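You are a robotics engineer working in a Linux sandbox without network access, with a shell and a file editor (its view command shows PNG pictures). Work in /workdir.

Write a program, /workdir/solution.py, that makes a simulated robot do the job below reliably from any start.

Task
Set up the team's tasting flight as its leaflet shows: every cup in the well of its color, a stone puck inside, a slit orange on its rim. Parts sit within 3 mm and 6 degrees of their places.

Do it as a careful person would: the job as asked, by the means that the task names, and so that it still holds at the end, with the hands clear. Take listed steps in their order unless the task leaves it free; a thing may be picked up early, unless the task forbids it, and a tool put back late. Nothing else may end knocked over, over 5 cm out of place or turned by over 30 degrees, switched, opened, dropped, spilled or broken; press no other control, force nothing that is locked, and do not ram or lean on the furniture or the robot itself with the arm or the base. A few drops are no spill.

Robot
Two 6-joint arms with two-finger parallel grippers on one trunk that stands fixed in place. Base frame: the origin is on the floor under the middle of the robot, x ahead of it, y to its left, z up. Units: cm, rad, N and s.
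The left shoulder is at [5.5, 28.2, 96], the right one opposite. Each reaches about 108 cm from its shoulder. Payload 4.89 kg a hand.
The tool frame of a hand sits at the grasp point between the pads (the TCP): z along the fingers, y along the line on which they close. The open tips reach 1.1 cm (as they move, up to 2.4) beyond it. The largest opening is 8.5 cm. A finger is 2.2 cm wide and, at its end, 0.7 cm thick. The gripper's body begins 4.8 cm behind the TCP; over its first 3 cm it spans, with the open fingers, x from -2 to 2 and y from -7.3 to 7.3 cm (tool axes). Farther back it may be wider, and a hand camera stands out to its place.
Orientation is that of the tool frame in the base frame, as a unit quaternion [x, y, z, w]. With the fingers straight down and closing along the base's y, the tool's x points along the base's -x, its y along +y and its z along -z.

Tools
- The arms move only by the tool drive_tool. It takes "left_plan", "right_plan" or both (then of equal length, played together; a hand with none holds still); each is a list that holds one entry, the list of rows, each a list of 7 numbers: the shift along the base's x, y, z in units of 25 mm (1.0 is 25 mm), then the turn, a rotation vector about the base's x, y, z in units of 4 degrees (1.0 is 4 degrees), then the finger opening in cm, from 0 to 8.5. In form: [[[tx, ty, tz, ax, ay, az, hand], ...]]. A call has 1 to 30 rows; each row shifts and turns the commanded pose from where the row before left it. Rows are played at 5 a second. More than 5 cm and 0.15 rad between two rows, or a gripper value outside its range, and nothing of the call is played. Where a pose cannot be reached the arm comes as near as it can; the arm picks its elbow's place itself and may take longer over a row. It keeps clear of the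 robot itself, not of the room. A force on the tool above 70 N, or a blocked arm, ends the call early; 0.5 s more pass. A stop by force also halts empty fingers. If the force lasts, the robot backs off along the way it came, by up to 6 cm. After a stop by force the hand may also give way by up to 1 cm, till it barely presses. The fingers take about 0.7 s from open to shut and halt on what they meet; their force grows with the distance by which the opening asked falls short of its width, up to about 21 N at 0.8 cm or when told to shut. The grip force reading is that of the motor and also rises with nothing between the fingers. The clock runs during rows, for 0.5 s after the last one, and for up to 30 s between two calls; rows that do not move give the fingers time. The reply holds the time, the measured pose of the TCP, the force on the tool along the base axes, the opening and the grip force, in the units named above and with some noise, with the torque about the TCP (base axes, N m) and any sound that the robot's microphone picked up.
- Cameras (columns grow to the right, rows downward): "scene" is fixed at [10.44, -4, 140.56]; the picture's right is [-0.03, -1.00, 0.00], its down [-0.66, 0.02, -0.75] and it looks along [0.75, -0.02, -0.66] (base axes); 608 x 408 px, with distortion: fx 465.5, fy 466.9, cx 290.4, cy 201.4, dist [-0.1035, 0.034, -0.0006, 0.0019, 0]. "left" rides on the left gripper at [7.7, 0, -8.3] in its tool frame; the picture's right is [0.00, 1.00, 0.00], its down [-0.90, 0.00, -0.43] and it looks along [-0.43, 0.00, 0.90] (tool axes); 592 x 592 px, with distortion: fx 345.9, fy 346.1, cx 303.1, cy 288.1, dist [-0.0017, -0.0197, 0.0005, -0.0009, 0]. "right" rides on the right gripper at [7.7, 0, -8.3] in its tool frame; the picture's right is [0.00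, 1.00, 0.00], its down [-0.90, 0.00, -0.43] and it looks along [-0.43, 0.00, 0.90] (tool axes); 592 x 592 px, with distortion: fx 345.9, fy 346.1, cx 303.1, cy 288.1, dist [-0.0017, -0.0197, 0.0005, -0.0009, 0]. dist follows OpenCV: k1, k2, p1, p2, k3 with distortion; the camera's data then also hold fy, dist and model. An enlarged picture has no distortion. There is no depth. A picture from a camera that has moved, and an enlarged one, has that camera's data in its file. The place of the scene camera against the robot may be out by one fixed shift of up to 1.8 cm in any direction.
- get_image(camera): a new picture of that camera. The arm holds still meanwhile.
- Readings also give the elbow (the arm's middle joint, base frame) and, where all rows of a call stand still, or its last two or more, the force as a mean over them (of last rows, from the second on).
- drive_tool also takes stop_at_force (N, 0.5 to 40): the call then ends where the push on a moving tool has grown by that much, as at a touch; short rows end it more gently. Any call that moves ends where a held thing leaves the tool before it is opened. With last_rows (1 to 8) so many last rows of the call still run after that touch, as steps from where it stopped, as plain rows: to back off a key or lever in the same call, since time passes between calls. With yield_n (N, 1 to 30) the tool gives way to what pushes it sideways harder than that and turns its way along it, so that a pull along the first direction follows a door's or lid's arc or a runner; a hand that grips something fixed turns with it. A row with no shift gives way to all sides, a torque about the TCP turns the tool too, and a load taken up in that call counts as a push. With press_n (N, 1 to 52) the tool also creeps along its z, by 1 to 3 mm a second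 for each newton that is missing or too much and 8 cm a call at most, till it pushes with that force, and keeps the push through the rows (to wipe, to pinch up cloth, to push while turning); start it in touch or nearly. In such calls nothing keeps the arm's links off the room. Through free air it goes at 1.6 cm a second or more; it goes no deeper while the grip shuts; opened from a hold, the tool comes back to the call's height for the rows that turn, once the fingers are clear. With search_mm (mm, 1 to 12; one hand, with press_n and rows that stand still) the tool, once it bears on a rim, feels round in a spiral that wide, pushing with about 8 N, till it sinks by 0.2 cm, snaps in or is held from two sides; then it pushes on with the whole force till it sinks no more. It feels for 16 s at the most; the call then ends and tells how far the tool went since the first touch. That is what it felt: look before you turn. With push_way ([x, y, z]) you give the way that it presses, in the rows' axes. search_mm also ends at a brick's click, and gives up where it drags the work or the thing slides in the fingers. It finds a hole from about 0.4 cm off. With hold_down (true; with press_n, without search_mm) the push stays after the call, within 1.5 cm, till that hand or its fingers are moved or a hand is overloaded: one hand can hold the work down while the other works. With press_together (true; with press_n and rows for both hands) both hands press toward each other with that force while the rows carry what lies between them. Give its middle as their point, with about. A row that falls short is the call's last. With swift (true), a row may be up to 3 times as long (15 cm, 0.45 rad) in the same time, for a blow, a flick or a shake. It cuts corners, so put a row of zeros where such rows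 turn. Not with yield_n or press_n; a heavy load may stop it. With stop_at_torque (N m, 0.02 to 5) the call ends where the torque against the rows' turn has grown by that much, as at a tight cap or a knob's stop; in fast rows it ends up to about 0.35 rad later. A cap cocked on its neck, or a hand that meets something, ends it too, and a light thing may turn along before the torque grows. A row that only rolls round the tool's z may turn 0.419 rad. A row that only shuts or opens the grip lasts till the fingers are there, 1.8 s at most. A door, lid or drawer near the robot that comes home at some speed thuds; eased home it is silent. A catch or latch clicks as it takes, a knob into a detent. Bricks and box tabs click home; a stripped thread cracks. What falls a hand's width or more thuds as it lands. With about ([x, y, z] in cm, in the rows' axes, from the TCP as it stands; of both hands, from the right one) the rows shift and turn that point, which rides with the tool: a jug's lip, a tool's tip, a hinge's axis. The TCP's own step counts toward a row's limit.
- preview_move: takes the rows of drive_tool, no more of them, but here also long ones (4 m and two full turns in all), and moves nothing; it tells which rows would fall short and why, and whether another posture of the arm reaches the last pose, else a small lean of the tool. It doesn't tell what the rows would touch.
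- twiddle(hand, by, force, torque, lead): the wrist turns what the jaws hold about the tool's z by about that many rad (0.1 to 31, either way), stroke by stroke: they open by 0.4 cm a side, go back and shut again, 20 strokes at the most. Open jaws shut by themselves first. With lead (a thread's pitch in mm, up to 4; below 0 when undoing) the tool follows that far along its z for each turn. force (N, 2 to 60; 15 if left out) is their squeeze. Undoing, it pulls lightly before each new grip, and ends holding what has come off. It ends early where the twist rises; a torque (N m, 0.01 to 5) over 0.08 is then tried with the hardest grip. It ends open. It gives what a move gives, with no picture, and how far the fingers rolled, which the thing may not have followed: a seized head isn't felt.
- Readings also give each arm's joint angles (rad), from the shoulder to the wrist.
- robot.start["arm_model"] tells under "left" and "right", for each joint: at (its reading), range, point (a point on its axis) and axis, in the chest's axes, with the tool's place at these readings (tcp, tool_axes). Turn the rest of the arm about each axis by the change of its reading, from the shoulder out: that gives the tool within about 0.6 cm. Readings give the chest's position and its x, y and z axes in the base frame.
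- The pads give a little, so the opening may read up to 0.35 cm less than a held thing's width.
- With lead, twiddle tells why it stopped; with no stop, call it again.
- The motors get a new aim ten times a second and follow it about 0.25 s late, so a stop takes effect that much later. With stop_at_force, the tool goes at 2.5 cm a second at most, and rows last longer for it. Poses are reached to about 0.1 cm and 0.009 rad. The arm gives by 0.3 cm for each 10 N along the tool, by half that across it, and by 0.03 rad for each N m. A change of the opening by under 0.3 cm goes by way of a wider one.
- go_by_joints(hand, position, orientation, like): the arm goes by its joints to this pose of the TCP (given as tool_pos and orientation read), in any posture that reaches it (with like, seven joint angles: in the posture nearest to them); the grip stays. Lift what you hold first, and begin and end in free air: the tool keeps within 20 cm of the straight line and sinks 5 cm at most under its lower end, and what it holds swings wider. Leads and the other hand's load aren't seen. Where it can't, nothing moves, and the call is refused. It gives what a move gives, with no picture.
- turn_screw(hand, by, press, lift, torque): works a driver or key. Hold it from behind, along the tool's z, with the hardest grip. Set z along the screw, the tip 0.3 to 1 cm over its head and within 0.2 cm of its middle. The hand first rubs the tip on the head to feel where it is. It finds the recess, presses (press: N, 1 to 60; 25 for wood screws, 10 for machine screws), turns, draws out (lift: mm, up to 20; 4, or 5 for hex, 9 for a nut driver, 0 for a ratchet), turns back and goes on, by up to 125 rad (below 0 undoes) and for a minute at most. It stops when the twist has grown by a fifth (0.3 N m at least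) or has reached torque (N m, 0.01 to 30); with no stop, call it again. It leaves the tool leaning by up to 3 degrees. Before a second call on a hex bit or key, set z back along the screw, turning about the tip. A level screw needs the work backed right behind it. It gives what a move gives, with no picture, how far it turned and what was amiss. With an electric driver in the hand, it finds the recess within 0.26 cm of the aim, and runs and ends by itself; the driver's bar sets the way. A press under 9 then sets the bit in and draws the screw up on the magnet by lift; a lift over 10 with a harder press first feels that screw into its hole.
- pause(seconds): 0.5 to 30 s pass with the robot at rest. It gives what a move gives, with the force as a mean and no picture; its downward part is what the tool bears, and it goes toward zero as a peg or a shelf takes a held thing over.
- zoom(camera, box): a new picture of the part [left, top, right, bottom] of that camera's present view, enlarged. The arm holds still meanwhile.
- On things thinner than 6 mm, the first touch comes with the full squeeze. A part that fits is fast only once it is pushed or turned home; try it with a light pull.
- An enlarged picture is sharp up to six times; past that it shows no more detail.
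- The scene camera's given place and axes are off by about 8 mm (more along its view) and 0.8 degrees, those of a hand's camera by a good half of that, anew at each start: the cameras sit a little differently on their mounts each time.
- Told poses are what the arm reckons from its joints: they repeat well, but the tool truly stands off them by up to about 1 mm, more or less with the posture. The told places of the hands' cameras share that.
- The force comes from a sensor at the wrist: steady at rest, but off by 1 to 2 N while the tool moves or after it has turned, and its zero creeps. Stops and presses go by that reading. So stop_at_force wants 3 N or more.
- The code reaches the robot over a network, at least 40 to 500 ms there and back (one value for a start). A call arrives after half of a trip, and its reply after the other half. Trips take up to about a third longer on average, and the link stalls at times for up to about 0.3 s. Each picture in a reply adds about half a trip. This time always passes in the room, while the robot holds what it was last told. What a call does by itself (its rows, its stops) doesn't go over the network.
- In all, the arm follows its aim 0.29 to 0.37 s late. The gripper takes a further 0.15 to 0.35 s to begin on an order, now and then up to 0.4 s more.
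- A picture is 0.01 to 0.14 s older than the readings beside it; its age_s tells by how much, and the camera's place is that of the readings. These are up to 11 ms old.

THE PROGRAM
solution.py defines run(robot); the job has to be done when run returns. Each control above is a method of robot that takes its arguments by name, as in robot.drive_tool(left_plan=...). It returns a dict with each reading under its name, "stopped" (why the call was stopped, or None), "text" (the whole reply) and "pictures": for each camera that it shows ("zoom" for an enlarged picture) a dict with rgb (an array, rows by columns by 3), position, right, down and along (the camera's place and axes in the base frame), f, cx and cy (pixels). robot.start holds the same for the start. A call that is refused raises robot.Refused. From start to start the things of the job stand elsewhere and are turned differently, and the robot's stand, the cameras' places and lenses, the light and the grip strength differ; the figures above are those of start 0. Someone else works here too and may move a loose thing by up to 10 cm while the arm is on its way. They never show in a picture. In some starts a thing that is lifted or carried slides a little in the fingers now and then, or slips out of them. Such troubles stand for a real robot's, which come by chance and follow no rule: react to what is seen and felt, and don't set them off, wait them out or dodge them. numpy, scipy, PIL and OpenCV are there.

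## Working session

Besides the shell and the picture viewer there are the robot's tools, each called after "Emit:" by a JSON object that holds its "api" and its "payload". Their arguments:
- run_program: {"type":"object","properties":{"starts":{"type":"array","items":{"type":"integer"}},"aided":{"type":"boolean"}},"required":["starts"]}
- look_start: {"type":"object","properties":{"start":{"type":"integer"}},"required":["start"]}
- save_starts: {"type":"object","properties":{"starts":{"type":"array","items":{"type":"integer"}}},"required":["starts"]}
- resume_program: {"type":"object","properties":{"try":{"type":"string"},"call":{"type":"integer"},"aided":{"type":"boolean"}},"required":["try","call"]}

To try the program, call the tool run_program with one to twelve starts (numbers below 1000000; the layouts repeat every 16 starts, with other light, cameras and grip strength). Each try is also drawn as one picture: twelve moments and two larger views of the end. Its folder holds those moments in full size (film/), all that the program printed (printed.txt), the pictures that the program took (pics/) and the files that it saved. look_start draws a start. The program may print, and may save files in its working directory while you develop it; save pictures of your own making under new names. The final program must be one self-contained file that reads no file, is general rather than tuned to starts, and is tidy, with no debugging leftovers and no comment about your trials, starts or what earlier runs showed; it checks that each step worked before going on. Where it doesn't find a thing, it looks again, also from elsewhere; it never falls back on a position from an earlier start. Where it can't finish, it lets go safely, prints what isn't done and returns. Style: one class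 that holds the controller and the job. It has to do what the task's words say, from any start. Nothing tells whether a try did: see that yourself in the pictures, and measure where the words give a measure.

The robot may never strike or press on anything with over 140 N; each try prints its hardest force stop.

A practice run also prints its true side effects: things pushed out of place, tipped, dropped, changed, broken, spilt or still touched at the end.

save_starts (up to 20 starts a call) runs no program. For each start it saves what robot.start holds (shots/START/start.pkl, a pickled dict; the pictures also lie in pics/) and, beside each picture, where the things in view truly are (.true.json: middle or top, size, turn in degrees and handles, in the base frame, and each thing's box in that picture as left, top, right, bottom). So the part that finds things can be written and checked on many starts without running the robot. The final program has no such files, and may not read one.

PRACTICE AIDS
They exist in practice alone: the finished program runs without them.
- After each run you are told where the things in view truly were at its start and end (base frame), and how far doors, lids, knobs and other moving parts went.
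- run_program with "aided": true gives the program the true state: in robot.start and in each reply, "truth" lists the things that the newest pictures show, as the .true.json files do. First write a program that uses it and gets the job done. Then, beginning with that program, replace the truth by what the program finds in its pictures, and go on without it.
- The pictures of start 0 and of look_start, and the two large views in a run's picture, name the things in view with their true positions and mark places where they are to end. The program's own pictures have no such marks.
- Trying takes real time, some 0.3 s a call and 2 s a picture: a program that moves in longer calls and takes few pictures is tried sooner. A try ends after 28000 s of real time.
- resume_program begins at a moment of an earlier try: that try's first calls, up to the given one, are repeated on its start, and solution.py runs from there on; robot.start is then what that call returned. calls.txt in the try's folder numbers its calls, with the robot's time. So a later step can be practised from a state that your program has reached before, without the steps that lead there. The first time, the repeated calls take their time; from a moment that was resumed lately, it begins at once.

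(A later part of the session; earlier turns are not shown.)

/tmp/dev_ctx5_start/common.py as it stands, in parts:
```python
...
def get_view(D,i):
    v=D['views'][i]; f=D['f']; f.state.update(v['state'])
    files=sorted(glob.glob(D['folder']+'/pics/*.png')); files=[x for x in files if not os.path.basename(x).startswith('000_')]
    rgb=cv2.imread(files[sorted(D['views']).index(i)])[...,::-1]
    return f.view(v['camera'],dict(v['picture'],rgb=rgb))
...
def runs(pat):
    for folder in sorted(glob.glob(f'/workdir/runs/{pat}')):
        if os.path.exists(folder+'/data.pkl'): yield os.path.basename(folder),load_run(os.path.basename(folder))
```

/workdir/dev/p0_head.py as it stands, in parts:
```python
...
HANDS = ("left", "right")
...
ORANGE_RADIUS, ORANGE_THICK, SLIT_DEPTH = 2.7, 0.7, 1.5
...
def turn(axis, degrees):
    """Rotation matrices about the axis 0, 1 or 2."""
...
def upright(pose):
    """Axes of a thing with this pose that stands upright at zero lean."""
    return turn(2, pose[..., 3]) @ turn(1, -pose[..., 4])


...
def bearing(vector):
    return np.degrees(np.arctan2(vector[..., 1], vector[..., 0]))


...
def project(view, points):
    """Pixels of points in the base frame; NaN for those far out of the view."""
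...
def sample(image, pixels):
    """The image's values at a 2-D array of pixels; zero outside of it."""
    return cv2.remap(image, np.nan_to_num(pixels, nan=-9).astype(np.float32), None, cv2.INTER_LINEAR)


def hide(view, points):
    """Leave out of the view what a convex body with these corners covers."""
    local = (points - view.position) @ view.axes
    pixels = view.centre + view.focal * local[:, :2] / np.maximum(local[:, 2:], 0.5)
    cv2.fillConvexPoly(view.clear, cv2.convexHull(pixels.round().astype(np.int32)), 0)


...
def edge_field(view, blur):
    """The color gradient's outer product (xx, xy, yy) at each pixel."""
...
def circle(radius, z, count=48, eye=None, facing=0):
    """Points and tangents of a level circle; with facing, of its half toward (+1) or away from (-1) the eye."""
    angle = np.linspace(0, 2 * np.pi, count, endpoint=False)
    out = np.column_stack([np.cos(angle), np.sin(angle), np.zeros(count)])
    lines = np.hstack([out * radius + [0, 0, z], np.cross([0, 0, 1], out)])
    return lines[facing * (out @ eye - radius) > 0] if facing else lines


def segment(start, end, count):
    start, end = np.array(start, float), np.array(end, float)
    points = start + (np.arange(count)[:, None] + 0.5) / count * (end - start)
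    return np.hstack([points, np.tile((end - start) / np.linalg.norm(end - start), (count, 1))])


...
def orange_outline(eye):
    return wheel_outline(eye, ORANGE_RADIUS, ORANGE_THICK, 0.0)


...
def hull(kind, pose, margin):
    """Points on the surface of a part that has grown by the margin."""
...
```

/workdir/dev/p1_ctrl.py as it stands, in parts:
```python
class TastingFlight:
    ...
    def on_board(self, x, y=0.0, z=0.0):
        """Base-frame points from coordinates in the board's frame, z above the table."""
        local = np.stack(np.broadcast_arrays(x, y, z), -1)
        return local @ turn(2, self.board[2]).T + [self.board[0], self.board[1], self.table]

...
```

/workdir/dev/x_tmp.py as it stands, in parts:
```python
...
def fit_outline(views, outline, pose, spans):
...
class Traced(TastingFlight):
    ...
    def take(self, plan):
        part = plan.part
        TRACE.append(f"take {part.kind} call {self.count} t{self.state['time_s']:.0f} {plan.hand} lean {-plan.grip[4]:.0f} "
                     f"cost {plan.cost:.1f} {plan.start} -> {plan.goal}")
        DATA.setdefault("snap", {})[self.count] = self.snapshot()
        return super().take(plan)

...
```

View /workdir/pics/m52.png

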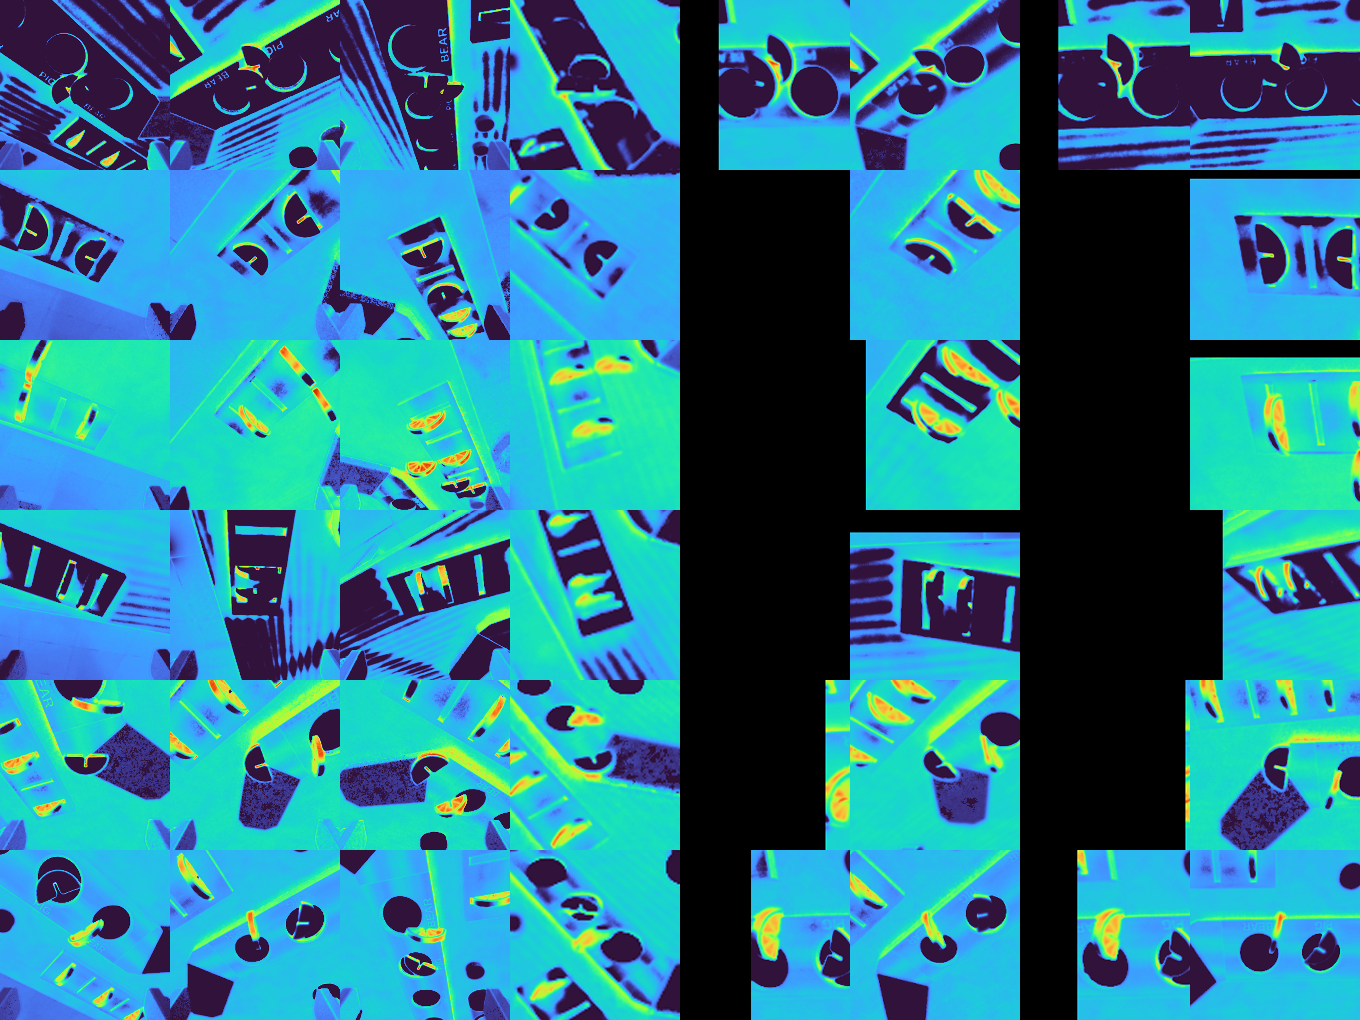

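```bash
cd /workdir
cat > dev/lib1.py <<'E'
from common import *
import time
SWAP=[1,0,2,4,3,5]
def loose_outline(eye):
    """A whole orange, from any side."""
    if abs(eye[1]) < 0.2 * eye[2]:
        return orange_outline(eye)
    face = np.array([0, np.copysign(ORANGE_THICK / 2, eye[1]), 0, 0, 0, 0])
    arc = circle(ORANGE_RADIUS, 0, 72)[1:36, [0, 2, 1, 3, 5, 4]]
    cut = np.vstack([segment([0.3 * side, 0, 0], [2.6 * side, 0, 0], 10) for side in (-1, 1)])
    slit = np.vstack([segment([x, 0, 0.1], [x, 0, SLIT_DEPTH - 0.1], 6) for x in (-0.21, 0.21)])
    behind = np.vstack([arc[arc[:, :3] @ eye > ORANGE_RADIUS ** 2], cut[:len(cut) * bool(eye[2] < 0)]])
    return np.vstack([arc + face, cut + face, slit + face, behind - face])

def slice_outline(eye):
    return loose_outline(eye[[1, 0, 2]])[:, SWAP]

def edge_layers(view):
    xx, xy, yy = cv2.split(edge_field(view, 1.0))
    layers = []
    for tx, ty in turn(2, np.arange(8) * 22.5)[:, :2, 0]:
        across = np.maximum(xx * ty * ty - 2 * xy * tx * ty + yy * tx * tx, 0)
        plain = (across > 5 * (xx + yy - across)) * np.minimum(np.sqrt(across) / CAP, 1)
        layers.append(cv2.dilate(np.float32(plain), np.ones((DIL, DIL))) * view.clear + 0.3 * (1 - view.clear))
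    return np.array(layers)
CAP,DIL=2.5,3
def scan(views, layers, guesses, shifts):
    scores = np.zeros((len(guesses), len(shifts)))
    for view, layer in zip(views, layers):
        middle = guesses[0][1][:3]
        moves = (project(view, middle + shifts) - project(view, middle)).round().astype(int) @ [1, layer.shape[2]]
        for score, (outline, pose) in zip(scores, guesses):
            axes = upright(pose)
            lines = outline((view.position - pose[:3]) @ axes)[::2]
            pixels = project(view, pose[:3] + lines[:, :3] @ axes.T)
            along = project(view, pose[:3] + (lines[:, :3] + 0.05 * lines[:, 3:]) @ axes.T) - pixels
            index = np.ravel_multi_index(np.nan_to_num([bearing(along) / 22.5, pixels[:, 1], pixels[:, 0]]).round().astype(int), layer.shape, mode=("wrap", "clip", "clip"))
            score += layer.take(index + moves[:, None], mode="clip").mean(1) / len(views)
    return scores

def search(f, views, tiles, nv=3, heights=(0, .6, 1.2, 1.8)):
    layers = {id(v): edge_layers(v) for v in views}
    shifts = np.array(list(itertools.product(np.arange(-3, 3, .25), np.arange(-3, 3, .25), [0])))@turn(2,f.board[2]).T
    found = []
    for tile in tiles:
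        ring = tile + circle(5, 1.5, 12)[:, :3]
        seeing = [v for v in views if v.camera in HANDS and sample(v.clear, project(v, ring)[None]).mean() > .9]
        seeing = sorted(seeing, key=lambda v: np.linalg.norm(v.position - tile))[:nv]
        if len(seeing) < 2: continue
        guesses = [(loose_outline, np.array([*tile[:2], tile[2] + z, yaw, 0])) for z in heights for yaw in range(0, 180, 6)]
        guesses += [(slice_outline, np.array([*tile[:2], tile[2] + z + .35, yaw, 90])) for z in heights if z!=.6 for yaw in range(0, 360, 8)]
        S = scan(seeing, [layers[id(v)] for v in seeing], guesses, shifts)
        i, j = np.unravel_index(S.argmax(), S.shape)
        found.append((S[i, j], guesses[i][0], guesses[i][1] + [*shifts[j], 0, 0], len(seeing)))
    found.sort(key=lambda x: -x[0]); out = []
    for x in found:
        if all(np.linalg.norm(centre(x[2]) - centre(y[2])) > 1.2 for y in out): out.append(x)
    return out
def centre(pose): return pose[:3] + upright(pose)[:, 2] * 1.35
E
cat > dev/t53.py <<'E'
from lib1 import *
for name,D in runs(sys.argv[1]):
    f=D['f']; ids=[c for c in sorted(D['views']) if c>D['last']]
    V=[get_view(D,c) for c in ids]
    T={tuple(t['centre']):t for c in ids for t in D['truth'].get(c,[]) if 'orange' in t['name']}
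    for t in T.values():
        if t['tilt']<2 and abs(t['centre'][2]-75.9)<.1:
            for v in V: hide(v,hull('orange',np.array([*t['centre'][:2],74.5,t['yaw'],0]),.2))
    t0=time.time(); out=search(f,V,[f.on_board(x,y) for x in range(-30,43,6) for y in range(-18,13,6)])
    lost=[t for t in T.values() if not(t['tilt']<2 and abs(t['centre'][2]-75.9)<.1)]
    s=''
    for sc,o,p,n in out[:len(lost)+3]:
        d=[np.linalg.norm(centre(p)-t['centre']) for t in lost]; k=int(np.argmin(d))
        s+=f" {o.__name__[0]}{sc:.2f}"+(f"[{k}:{d[k]:.1f},t{lost[k]['tilt']}]" if d[k]<2.5 else '')
    print(name[-8:],len(lost),f'{time.time()-t0:.0f}s',s,flush=True)
E
(python3 dev/t53.py '023_start10[1-6]' > /tmp/a.txt; python3 dev/t53.py '023_start[46][0-9]' >> /tmp/a.txt ) & (python3 dev/t53.py '023_start10[89]'; python3 dev/t53.py '023_start111'; python3 dev/t53.py '023_start7') > /tmp/b.txt; wait; cat /tmp/a.txt /tmp/b.txt
```

```text
start101 3 16s  l0.87[0:0.3,t0] l0.84 l0.84[2:0.7,t16] l0.80[1:0.4,t0] s0.78 l0.76
start103 2 16s  l0.88 s0.83[0:0.9,t90] s0.83[1:0.7,t90] l0.78 l0.77
start104 3 16s  s0.96[1:0.2,t90] l0.82[2:0.1,t0] s0.80 l0.78 l0.76 l0.74
start106 2 16s  l0.82 l0.78[0:1.5,t0] l0.78 s0.76 l0.75
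_start47 2 15s  l0.88[1:1.0,t0] l0.81[0:0.6,t9] l0.76 s0.75 l0.73
_start48 4 16s  s0.99[0:0.1,t90] l0.98[3:0.9,t0] l0.88 l0.83[2:0.6,t14] s0.80[0:1.4,t90] s0.74 s0.72
_start61 2 18s  s0.98[0:0.3,t95] l0.75 l0.74 l0.73 l0.71[1:1.7,t0]
_start66 1 17s  l0.86 l0.75[0:0.8,t0] l0.71 s0.70
start108 3 17s  s0.99[2:0.7,t90] l0.83[0:0.2,t0] l0.83 l0.78 l0.77[2:1.8,t90] l0.73
start109 3 15s  s0.99[1:0.6,t90] s0.99[2:0.8,t90] s0.97[0:1.3,t90] l0.87 s0.77 l0.74
start111 2 16s  l0.96[1:1.8,t0] l0.90[0:0.5,t15] l0.78 s0.73 l0.73
3_start7 3 15s  l0.92[1:0.3,t0] s0.80 l0.78[2:0.7,t0] l0.76[0:0.6,t17] l0.75 l0.75
```

```bash
cd /workdir; cat > dev/t53.py <<'E'
import lib1
from lib1 import *
nv=int(sys.argv[2]); lib1.CAP=float(sys.argv[3]); lib1.DIL=int(sys.argv[4])
for name,D in runs(sys.argv[1]):
    f=D['f']; ids=[c for c in sorted(D['views']) if c>D['last']]
    V=[get_view(D,c) for c in ids]
    T={tuple(t['centre']):t for c in ids for t in D['truth'].get(c,[]) if 'orange' in t['name']}
    for t in T.values():
        if t['tilt']<2 and abs(t['centre'][2]-75.9)<.1:
            for v in V: hide(v,hull('orange',np.array([*t['centre'][:2],74.5,t['yaw'],0]),.2))
    t0=time.time(); out=search(f,V,[f.on_board(x,y) for x in range(0,37,6) for y in range(-18,13,6)],nv)
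    lost=[t for t in T.values() if not(t['tilt']<2 and abs(t['centre'][2]-75.9)<.1)]
    R=[]
    for sc,o,p,n in out[:14]:
        seeing=sorted([v for v in V if v.camera in HANDS and sample(v.clear,project(v,p[:3]+circle(2,1,8)[:,:3])[None]).mean()>.6],key=lambda v:np.linalg.norm(v.position-p[:3]))[:nv]
        q,share,seen=fit_outline(seeing,o,p,[.4,.4,.4,5,0])
        R.append((share,sc,o,q))
    R.sort(key=lambda r:-r[0]); s=''
    for share,sc,o,p in R[:len(lost)+3]:
        d=[np.linalg.norm(centre(p)-t['centre']) for t in lost]; k=int(np.argmin(d))
        s+=f" {o.__name__[0]}{share:.2f}/{sc:.2f}"+(f"[{k}:{d[k]:.1f}]" if d[k]<2.5 else '')
    print(name[-8:],len(lost),f'{time.time()-t0:.0f}s',s,flush=True)
E
python3 dev/t53.py '023*' 6 2.5 3 > /tmp/a.txt & python3 dev/t53.py '023*' 6 4 2 > /tmp/b.txt; wait; cat /tmp/a.txt; echo; cat /tmp/b.txt
```

```text
start101 3 25s  l0.77/0.77[1:0.1] l0.76/0.84 l0.73/0.82[0:0.1] l0.66/0.84[2:0.2] s0.61/0.74 l0.59/0.72
start103 2 25s  s0.76/0.85[1:0.1] l0.75/0.82 l0.64/0.72 s0.60/0.65 s0.59/0.71
start104 3 25s  l0.82/0.84[2:0.0] l0.66/0.73 s0.65/0.75 l0.64/0.72 l0.62/0.71 s0.62/0.68
start106 2 24s  l0.72/0.73[0:0.1] s0.66/0.75 s0.65/0.75 l0.64/0.78 l0.63/0.81
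start108 3 23s  s0.91/0.95[2:0.1] l0.80/0.80[0:0.1] s0.62/0.71 s0.61/0.65 s0.59/0.67 l0.58/0.83
start109 3 22s  s0.91/0.97[0:0.1] s0.91/0.99[1:0.2] s0.88/0.99[2:0.2] s0.67/0.74 l0.62/0.82 s0.60/0.69
start111 2 20s  l0.80/0.94[1:0.4] l0.67/0.88[0:0.4] s0.65/0.74 l0.59/0.78 s0.58/0.68
_start47 2 20s  l0.70/0.84[1:0.0] s0.65/0.72 s0.65/0.73 l0.63/0.79[0:0.1] s0.59/0.66
_start48 4 23s  s0.92/0.99[0:0.1] l0.79/0.93[3:0.1] l0.72/0.82[2:0.3] s0.66/0.69 s0.66/0.70 l0.65/0.67 s0.63/0.71
_start61 2 22s  s0.83/0.97[0:0.1] l0.77/0.65[1:0.1] s0.61/0.64 s0.59/0.66 l0.59/0.62
_start66 1 21s  l0.74/0.71[0:0.1] l0.70/0.80 s0.62/0.61 s0.61/0.65
3_start7 3 21s  l0.84/0.79[2:0.1] l0.79/0.89[1:0.2] s0.71/0.78 l0.68/0.75 l0.63/0.70 s0.61/0.65

start101 3 24s  l0.77/0.66[1:0.1] l0.76/0.65 l0.73/0.70[0:0.1] s0.71/0.70 l0.66/0.69[2:0.2] s0.62/0.50
start103 2 24s  s0.76/0.73[1:0.1] l0.75/0.70 l0.64/0.63 l0.58/0.58 s0.58/0.63
start104 3 24s  l0.82/0.76[2:0.0] l0.81/0.63[0:0.1] l0.64/0.63 s0.63/0.69 l0.62/0.61 s0.62/0.63
start106 2 22s  l0.72/0.58[0:0.1] l0.72/0.55[1:0.2] s0.66/0.68 s0.64/0.68 l0.63/0.71
start108 3 23s  s0.91/0.91[2:0.1] l0.80/0.70[0:0.1] s0.62/0.63 s0.61/0.63 s0.59/0.64 l0.58/0.72
start109 3 22s  s0.91/0.89[0:0.1] s0.91/0.97[1:0.2] s0.88/0.92[2:0.2] s0.67/0.71 s0.60/0.66 s0.59/0.62
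start111 2 20s  l0.80/0.86[1:0.2] l0.67/0.78[0:0.4] s0.65/0.58 s0.60/0.52 s0.56/0.59
_start47 2 19s  l0.70/0.73[1:0.1] s0.70/0.50 s0.65/0.66 l0.63/0.62[0:0.1] s0.59/0.62
_start48 4 22s  s0.92/0.95[0:0.1] s0.90/0.65[0:0.6] l0.79/0.80[3:0.1] l0.72/0.72[2:0.3] l0.67/0.66 s0.66/0.65 s0.66/0.59
_start61 2 22s  s0.83/0.94[0:0.1] s0.59/0.62 l0.58/0.48 s0.57/0.63 l0.56/0.49
_start66 1 21s  l0.73/0.56[0:0.1] s0.64/0.62 s0.60/0.64 l0.60/0.54
3_start7 3 21s  l0.84/0.70[2:0.1] l0.79/0.80[1:0.2] l0.72/0.55 s0.69/0.72 s0.65/0.61 l0.63/0.60
```

```bash
cd /workdir; ls; ls dev; wc -l dev/p*.py
```

```text
cams.py
dev
pics
runs
shots
solution.py
start0
b_dropall.py
b_err.py
b_fall.py
b_topple.py
common.py
final.py
lib0.py
lib1.py
m1.py
mk.sh
mkb.sh
mkres.py
mont.py
old_p2.txt
old_p3.txt
p0_head.py
p1_ctrl.py
p2_see.py
p3_job.py
t1.py
t10.py
t11.py
t12.py
t13.py
t14.py
t15.py
t16.py
t17.py
t18.py
t19.py
t2.py
t20.py
t21.py
t22.py
t23.py
t3.py
t30.py
t31.py
t32.py
t33.py
t34.py
t35.py
t36.py
t37.py
t38.py
t39.py
t4.py
t40.py
t41.py
t42.py
t43.py
t44.py
t45.py
t46.py
t47.py
t48.py
t49.py
t5.py
t50.py
t51.py
t52.py
t53.py
t6.py
t7.py
t8.py
t9.py
t_board.py
t_board2.py
x_base.py
x_collect.py
x_dev.py
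x_drop.py
x_drop_body.py
x_res.py
x_seat.py
x_seat_body.py
x_tmp.py
  408 dev/p0_head.py
  339 dev/p1_ctrl.py
  196 dev/p2_see.py
  507 dev/p3_job.py
 1450 total
```

```bash
cd /workdir/dev; cat p0_head.py
```

```text
"""Set up the tasting flight as its leaflet shows: cups, then pucks, then oranges.

Lengths are in cm and angles in degrees. A pose of a hand is [x, y, z, yaw, lean]:
the tool points down, is leant about its closing axis (above zero: away from its
camera's side) and is then turned about the vertical. The board's frame has its
origin in the middle well and its x toward the blade.
"""
import itertools
from types import SimpleNamespace

import cv2
import numpy as np
from scipy.optimize import least_squares, linear_sum_assignment
from scipy.spatial.transform import Rotation

HANDS = ("left", "right")
OPEN = 8.5
ROUNDS = 14  # of surveying and building, at the most
STRAIGHT = 2.4  # so far above a part's place the hand moves only up and down
CAMERA = np.array([7.7, 0.0, -8.3])
CAMERA_AXIS = np.array([-0.43, 0.0, 0.903])

# The kit. HUES gives the middle and half the range of each color's hue, in the order of the wells.
HUES = {"red": (5, 4), "yellow": (49, 4), "green": (118, 30), "pink": (320, 28), "blue": (218, 14)}
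TABLE = 74.0
BOARD_TOP, WELL_FLOOR, WELL_PITCH = 1.8, 0.9, 8.4
CUP_RADIUS, CUP_HEIGHT, CUP_FLOOR, RIM_MIDDLE = 2.6, 5.6, 1.4, 2.475
PUCK_RADIUS, PUCK_HEIGHT = 1.5, 1.6
ORANGE_RADIUS, ORANGE_THICK, SLIT_DEPTH = 2.7, 0.7, 1.5
RACK_TOP, RACK_FLOOR, RACK_PITCH = 1.2, 0.5, 4.4
ORANGE_BEARING = 55.0
LEAFLET_LEAN = 25.0

# A map of the table in the board's frame.
MAP_CELL = 0.4
MAP_X, MAP_Y = np.arange(-52, 52, MAP_CELL), np.arange(-24, 42, MAP_CELL)


def turn(axis, degrees):
    """Rotation matrices about the axis 0, 1 or 2."""
    angle = np.radians(np.asarray(degrees, float))
    i, j = (axis + 1) % 3, (axis + 2) % 3
    matrix = np.zeros(angle.shape + (3, 3))
    matrix[..., axis, axis] = 1
    matrix[..., i, i] = matrix[..., j, j] = np.cos(angle)
    matrix[..., j, i], matrix[..., i, j] = np.sin(angle), -np.sin(angle)
    return matrix


def upright(pose):
    """Axes of a thing with this pose that stands upright at zero lean."""
    return turn(2, pose[..., 3]) @ turn(1, -pose[..., 4])


def tool_axes(pose):
    return upright(pose) * [-1, 1, -1]


def wrap(degrees, period=360):
    return (degrees + period / 2) % period - period / 2


def bearing(vector):
    return np.degrees(np.arctan2(vector[..., 1], vector[..., 0]))


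def tip_reach(opening):
    """How far the finger tips stand beyond the TCP."""
    return np.sqrt(5.7 ** 2 - (opening / 2 - 0.6) ** 2) - 3.28


def hand_balls(opening):
    """Balls (x, y, z, radius) in the tool frame that cover fingers, gripper and camera."""
    tip, half = tip_reach(opening), opening / 2
    balls = [(7.7, 0, -9.5, 2.8), (4.5, 0, -11, 2.5), (-5.5, 0, -13, 3.2), (0, 0, -7.2, 2.4)]
    balls += [(0, 0, z, 4.4) for z in (-10.5, -14, -18, -22, -26)]
    for side in (-1, 1):
        balls += [(x, side * (half + 0.35), tip - z, 0.4) for x in (-0.75, 0, 0.75) for z in (0.4, 1.4)]
        balls += [(x, side * (half + 0.6), tip - 2.7, 0.7) for x in (-0.5, 0.5)]
        balls += [(0, side * (half + 1.0), tip - 4.6, 1.5), (0, side * (half / 2 + 3.2), -6.8, 2.1),
                  (0, side * 3.0, -6.8, 2.1)]
    return np.array(balls)


def prism(middle, half, yaw=0.0, rounding=0.0, axes=None):
    """An obstacle: a box whose outline in its own xy plane is widened by the rounding."""
    return np.asarray(middle, float), turn(2, yaw) if axes is None else axes, np.asarray(half, float), rounding


def prism_distance(shape, points):
    middle, axes, half, rounding = shape
    beyond = np.abs((points - middle) @ axes) - half
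    across = np.hypot(np.maximum(beyond[..., 0], 0), np.maximum(beyond[..., 1], 0)) - rounding
    across += np.minimum(np.maximum(beyond[..., 0], beyond[..., 1]), 0)
    above = beyond[..., 2]
    return np.hypot(np.maximum(across, 0), np.maximum(above, 0)) + np.minimum(np.maximum(across, above), 0)


def board_shapes(place, yaw):
    """The board's tray, handle and blade, given a function that places board coordinates."""
    return [prism(place(1.5, -0.4), [23.5, 4.1, BOARD_TOP], yaw), prism(place(-27, -0.4), [6, 1.6, BOARD_TOP], yaw),
            prism(place(29, 3.5), [7.5, 3.8, BOARD_TOP + 0.1], yaw + 42)]


ON_BOARD = np.min([prism_distance(shape, np.stack(np.broadcast_arrays(MAP_X, MAP_Y[:, None], 0), -1))
                   for shape in board_shapes(lambda x, y: [x, y, 0], 0)], axis=0) < 0.3


def project(view, points):
    """Pixels of points in the base frame; NaN for those far out of the view."""
    local = (points - view.position) @ view.axes
    depth = np.where(local[..., 2] > 1, local[..., 2], np.nan)
    x, y = local[..., 0] / depth, local[..., 1] / depth
    k1, k2, p1, p2, k3 = view.dist
    r2 = x * x + y * y
    r2 = np.where(r2 < 1.8, r2, np.nan)
    gain = 1 + r2 * (k1 + r2 * (k2 + r2 * k3))
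    return view.centre + view.focal * np.stack([x * gain + 2 * p1 * x * y + p2 * (r2 + 2 * x * x),
                                                y * gain + 2 * p2 * x * y + p1 * (r2 + 2 * y * y)], -1)


def sample(image, pixels):
    """The image's values at a 2-D array of pixels; zero outside of it."""
    return cv2.remap(image, np.nan_to_num(pixels, nan=-9).astype(np.float32), None, cv2.INTER_LINEAR)


def hide(view, points):
    """Leave out of the view what a convex body with these corners covers."""
    local = (points - view.position) @ view.axes
    pixels = view.centre + view.focal * local[:, :2] / np.maximum(local[:, 2:], 0.5)
    cv2.fillConvexPoly(view.clear, cv2.convexHull(pixels.round().astype(np.int32)), 0)


def ring_mean(image, inner, outer, cell):
    size = int(outer / cell)
    radius = np.hypot(*np.mgrid[-size:size + 1, -size:size + 1]) * cell
    kernel = ((radius >= inner) & (radius <= outer)).astype(np.float32)
    return cv2.filter2D(image, -1, kernel / kernel.sum())


def peaks(image, count, apart):
    """The (row, column, value) of the highest spots, at least `apart` cells from each other."""
    image, found = image.copy(), []
    for _ in range(count):
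        row, column = np.unravel_index(image.argmax(), image.shape)
        found.append((row, column, image[row, column]))
        cv2.circle(image, (int(column), int(row)), int(apart), -9, -1)
    return found


def best_stamps(image, stamp, size, cell, angles, count):
    """Where the turned weights stamp(x, y) answer best to the image: a list of (answer, row, column, angle)."""
    ys, xs = np.mgrid[-size:size + cell / 2:cell, -size:size + cell / 2:cell]
    answers = []
    for angle in angles:
        c, s = turn(2, angle)[:2, 0]
        kernel = stamp(c * xs + s * ys, c * ys - s * xs).astype(np.float32)
        answers.append(cv2.filter2D(image.astype(np.float32), -1, kernel / kernel[kernel > 0].sum(),
                                    borderType=cv2.BORDER_CONSTANT))
    answers = np.array(answers)
    return [(value, row, column, angles[answers[:, row, column].argmax()])
            for row, column, value in peaks(answers.max(0), count, 3 / cell)]


def hsv(view):
    return cv2.split(cv2.cvtColor(cv2.GaussianBlur(view.rgb, (0, 0), 0.8).astype(np.float32) / 255,
                                  cv2.COLOR_RGB2HSV))


def tints(view):
    """For each color of the kit, a picture of how well each pixel shows it."""
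    if "tints" not in view.fields:
        hue, saturation, value = hsv(view)
        strength = np.clip(saturation * value / (value + 0.05) / 0.3, 0, 1)
        view.fields["tints"] = [strength * np.exp(-(np.maximum(np.abs(wrap(hue - middle)) - half, 0) / 8) ** 2)
                                for middle, half in HUES.values()]
    return view.fields["tints"]


def edge_field(view, blur):
    """The color gradient's outer product (xx, xy, yy) at each pixel."""
    if blur not in view.fields:
        lab = cv2.cvtColor(view.rgb.astype(np.float32) / 255, cv2.COLOR_RGB2Lab) * np.float32([0.8, 1, 1])
        lab = cv2.GaussianBlur(lab, (0, 0), blur)
        gx, gy = (cv2.Scharr(lab, -1, k, 1 - k, scale=blur / 32) for k in (1, 0))
        view.fields[blur] = np.dstack([(gx * gx).sum(2), (gx * gy).sum(2), (gy * gy).sum(2)])
    return view.fields[blur]


def circle(radius, z, count=48, eye=None, facing=0):
    """Points and tangents of a level circle; with facing, of its half toward (+1) or away from (-1) the eye."""
    angle = np.linspace(0, 2 * np.pi, count, endpoint=False)
    out = np.column_stack([np.cos(angle), np.sin(angle), np.zeros(count)])
    lines = np.hstack([out * radius + [0, 0, z], np.cross([0, 0, 1], out)])
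    return lines[facing * (out @ eye - radius) > 0] if facing else lines


def segment(start, end, count):
    start, end = np.array(start, float), np.array(end, float)
    points = start + (np.arange(count)[:, None] + 0.5) / count * (end - start)
    return np.hstack([points, np.tile((end - start) / np.linalg.norm(end - start), (count, 1))])


def through(lines, eye, radius, z):
    """Which of the points are seen through a level round opening."""
    points = lines[:, :3]
    crossing = points + (eye - points) * ((z - points[:, 2:]) / (eye[2] - points[:, 2:]))
    return np.hypot(crossing[:, 0], crossing[:, 1]) < radius


def well_outline(eye):
    floor = circle(2.49, WELL_FLOOR, 96)
    return np.vstack([floor[through(floor, eye, 2.6, 1.6)], circle(2.64, 1.6, 64), circle(2.83, BOARD_TOP, 48)])


def puck_outline(eye):
    return np.vstack([circle(1.48, 1.45, 64, eye, -1), circle(1.42, 1.5, 48, eye, 1), circle(1.48, 0, 48, eye, 1)])


def rim_outline(eye):
    return np.vstack([circle(2.57, CUP_HEIGHT - 0.02, 80), circle(2.31, CUP_HEIGHT - 0.02, 80),
                      circle(2.61, CUP_HEIGHT - 0.25, 48, eye, 1), circle(2.33, CUP_HEIGHT - 0.25, 32, eye, -1)])


def cup_outline(eye):
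    floor = circle(2.3, CUP_FLOOR, 64)
    return np.vstack([rim_outline(eye), floor[through(floor, eye, 2.3, CUP_HEIGHT)], circle(2.61, CUP_FLOOR, 64),
                      circle(2.56, 0.05, 48, eye, 1)])


def wheel_outline(eye, radius, thickness, low):
    """The two edges of a wheel on the y axis above the angle `low`, and its ends as seen from the eye."""
    toward = np.pi / 2 - np.arctan2(eye[0], eye[2])
    spread = np.arccos(min(radius / np.hypot(eye[0], eye[2]), 1))
    first, last = max(low, toward - spread), min(np.pi - low, toward + spread)
    lines = []
    for y in (-thickness / 2, thickness / 2):
        angle = np.linspace(*((low, np.pi - low) if eye[1] / y > 1 else (first, last)), 40)
        out = np.column_stack([np.cos(angle), np.zeros(40), np.sin(angle)])
        lines.append(np.hstack([out * radius + [0, y, 0], np.cross([0, 1, 0], out)]))
    for angle in (first, last):
        x, z = radius * np.cos(angle), radius * np.sin(angle)
        lines.append(segment([x, -0.43 * thickness, z], [x, 0.43 * thickness, z], 16))
    return np.vstack(lines)


def edgewise_outline(eye):
    """A puck that stands on its edge."""
    lift = np.array([0, 0, PUCK_RADIUS, 0, 0, 0])
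    return wheel_outline(eye - lift[:3], PUCK_RADIUS - 0.02, PUCK_HEIGHT - 0.03, -np.pi / 2) + lift


def orange_outline(eye):
    return wheel_outline(eye, ORANGE_RADIUS, ORANGE_THICK, 0.0)


def racked_outline(eye):
    return wheel_outline(eye, ORANGE_RADIUS, ORANGE_THICK, np.arcsin((RACK_TOP - RACK_FLOOR) / ORANGE_RADIUS))


def rack_outline(eye):
    """The rack's top, with its x along the slots, and the ends of the slots."""
    corners = [(x, y, RACK_TOP) for x, y in ((-3.5, -11.5), (3.5, -11.5), (3.5, 11.5), (-3.5, 11.5))]
    lines = [segment(corners[k - 1], corners[k], 30 if k % 2 else 60) for k in range(4)]
    for y in (np.arange(5) - 2) * RACK_PITCH:
        side = y + np.sign(eye[1] - y) * 0.4
        lines.append(segment([-2.6, side, RACK_TOP], [2.6, side, RACK_TOP], 10))
    return np.vstack(lines)


def edge_response(view, lines, poses, blur):
    """Edge strength across and along the lines for each pose, and whether each point is in view."""
    axes = upright(poses).transpose(0, 2, 1)
    pixels = project(view, poses[:, None, :3] + lines[:, :3] @ axes)
    middle = len(poses) // 2
    along = project(view, poses[middle, :3] + (lines[:, :3] + 0.05 * lines[:, 3:]) @ axes[middle]) - pixels[middle]
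    tx, ty = np.nan_to_num(along / np.linalg.norm(along, axis=1, keepdims=True)).T
    xx, xy, yy = np.moveaxis(sample(edge_field(view, blur), pixels), 2, 0)
    across = np.maximum(xx * ty * ty - 2 * xy * tx * ty + yy * tx * tx, 0)
    return across, np.maximum(xx + yy - across, 0), sample(view.clear, pixels) > 0.99


def fit_outline(views, outline, pose, spans):
    """The pose within the spans (along its own yaw's axes) at which the outline lies best on the pictures' edges.

    Returns the pose, the share of its visible points that lie on an edge, and the share that is visible.
    """
    pose, spans = np.array(pose, float), np.array(spans, float)
    scale = max(view.focal[0] / np.linalg.norm(view.position - pose[:3]) for view in views)
    free = np.count_nonzero(spans)
    fine = 1.5 / scale * np.array([1, 1, 1, 15, 15])
    counts = np.minimum(np.ceil(spans / fine), (0, 60, 22, 8, 4, 3)[free]).astype(int)
    steps = spans / np.maximum(counts, 1)
    while True:
        blur = float(np.clip(np.round((steps / fine).max()), 1, 6))
        offsets = np.stack(np.meshgrid(*[np.arange(-n, n + 1) for n in counts], indexing="ij"), -1).reshape(-1, 5)
        poses = offsets * steps
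        poses[:, :3] = poses[:, :3] @ turn(2, pose[3]).T
        poses += pose
        total, responses = 0, []
        for view in views:
            lines = outline((view.position - pose[:3]) @ upright(pose))
            across, along, seen = edge_response(view, lines, poses, blur)
            strength = across ** 0.25 - 0.5 * along ** 0.25
            total = total + np.where(seen, strength, np.mean(strength[seen]) if seen.any() else 0).sum(1)
            responses.append(((across > 6 * along + 0.5) & seen, seen))
        best = np.argmax(total - 1e-6 * np.abs(offsets).sum(1))
        pose = poses[best]
        if (steps / fine).max() < 0.08:
            hits, seen = (np.concatenate([response[k][best] for response in responses]) for k in (0, 1))
            return pose, hits.sum() / max(seen.sum(), 1), seen.mean()
        counts, steps = np.minimum(counts, 3 if free < 4 else 2), steps / 2


def warmth(view):
    """How much redder than blue each pixel is: high on wood, highest on oranges, near zero on stone and paper."""
    red, green, blue = cv2.split(cv2.GaussianBlur(view.rgb, (0, 0), 0.8).astype(np.float32))
    return (red - blue) / (red + blue + 12)


def stoniness(view):
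    """One where a pixel is grey and not bright."""
    _, saturation, value = hsv(view)
    return np.float32((saturation * value < 0.08 + 0.17 * value) & (value < 0.7))


# For each kind of part: its outline, its shape (half length, half thickness, rounding, height), the opening
# that goes round it and the one that lets it go, the leans of the hand that suit it, the angle from the
# tool's z at which the camera is to see it and its place, and how far it can slide down the pads.
KINDS = {
    "cup": SimpleNamespace(outline=cup_outline, shape=(0, 0, CUP_RADIUS, CUP_HEIGHT), wide=8.5, loose=6.9,
                           leans=(0, 10, -10, 20, -20, -30, -38, -45, -52), sight=12, slide=2.3),
    "puck": SimpleNamespace(outline=puck_outline, shape=(0, 0, PUCK_RADIUS, PUCK_HEIGHT), wide=5.4, loose=4.2,
                            leans=(0, 8, -8, 16, -16, 24, -24, -32), sight=12, slide=1.1),
    "orange": SimpleNamespace(outline=orange_outline, shape=(ORANGE_RADIUS, ORANGE_THICK / 2, 0, ORANGE_RADIUS),
                              wide=2.8, loose=2.4, leans=(0, 6, -6, 12, -12, 18, -18, 24, -24), sight=4, slide=1.1)}
STEPS = ("cup", "puck", "orange")
TIP_HEIGHT = 0.45
UP = np.array([0, 0, 1.0, 0, 0])


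def new_part(kind, pose, well=None, color=None):
    """A part of the kit; one that is in its place has the number of its well. Colors are numbered like the wells."""
    return SimpleNamespace(kind=kind, pose=np.array(pose, float), well=well, color=color, centred=False)


def width_of(kind):
    return 2 * sum(KINDS[kind].shape[1:3])


def planned_grip(kind, lean):
    """The pose of a part in the frame of the leaning hand that holds it upright."""
    corner = 1.1 * abs(np.sin(np.radians(lean)))
    height, bite = {"cup": (4.3, 2.06), "puck": (TIP_HEIGHT + 0.55 + corner, 0.55),
                    "orange": (SLIT_DEPTH + 0.75, 0.5)}[kind]
    return np.array([*([0, 0, bite - tip_reach(width_of(kind))] - height * turn(1, lean)[:, 2]), 0, -lean])


def touch_grip(lean):
    """The pose, in the frame of the leaning hand, of the spot on a puck that its shut fingers press."""
    angle = np.radians(lean)
    tips = np.array([1.3 * np.tan(angle), 0, 1.1 * abs(np.sin(angle))])
    return np.array([*([0, 0, -tip_reach(0)] - turn(1, lean) @ tips), 0, -lean])


def grip_of(hand_pose, pose):
    return np.concatenate([(pose[:3] - hand_pose[:3]) @ upright(hand_pose), pose[3:] - hand_pose[3:]])


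def carried(hand_pose, grip):
    """The pose of the part in a hand with this pose."""
    return np.concatenate([hand_pose[:3] + upright(hand_pose) @ grip[:3], hand_pose[3:] + grip[3:]])


def holding(poses, grip):
    """The poses of the hand that give the part these poses."""
    poses = np.array(poses, float)
    poses[..., 3:] -= grip[3:]
    poses[..., :3] -= upright(poses) @ grip[:3]
    return poses


def hull(kind, pose, margin):
    """Points on the surface of a part that has grown by the margin."""
    length, thickness, rounding, height = KINDS[kind].shape
    if rounding:
        points = np.vstack([circle(rounding + margin, z, 12)[:, :3] for z in (-margin, height + margin)])
    else:
        arc = circle(length + margin, 0, 16)[:9]
        points = np.vstack([arc[:, [0, 2, 1]] + [0, side * (thickness + margin), 0] for side in (-1, 1)])
    return pose[:3] + points @ upright(pose).T


def held_balls(kind, grip):
    """Balls in the tool frame that outline a held part."""
    points = hull(kind, grip, -0.3)
    return np.column_stack([points * [-1, 1, -1], np.full(len(points), 0.3)])


def shape_of(part):
    length, thickness, rounding, height = KINDS[part.kind].shape
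    axes = upright(part.pose)
    return prism(part.pose[:3] + axes[:, 2] * height / 2, [length, thickness, height / 2], rounding=rounding, axes=axes)


class Trouble(Exception):
    """A step did not work out."""
```

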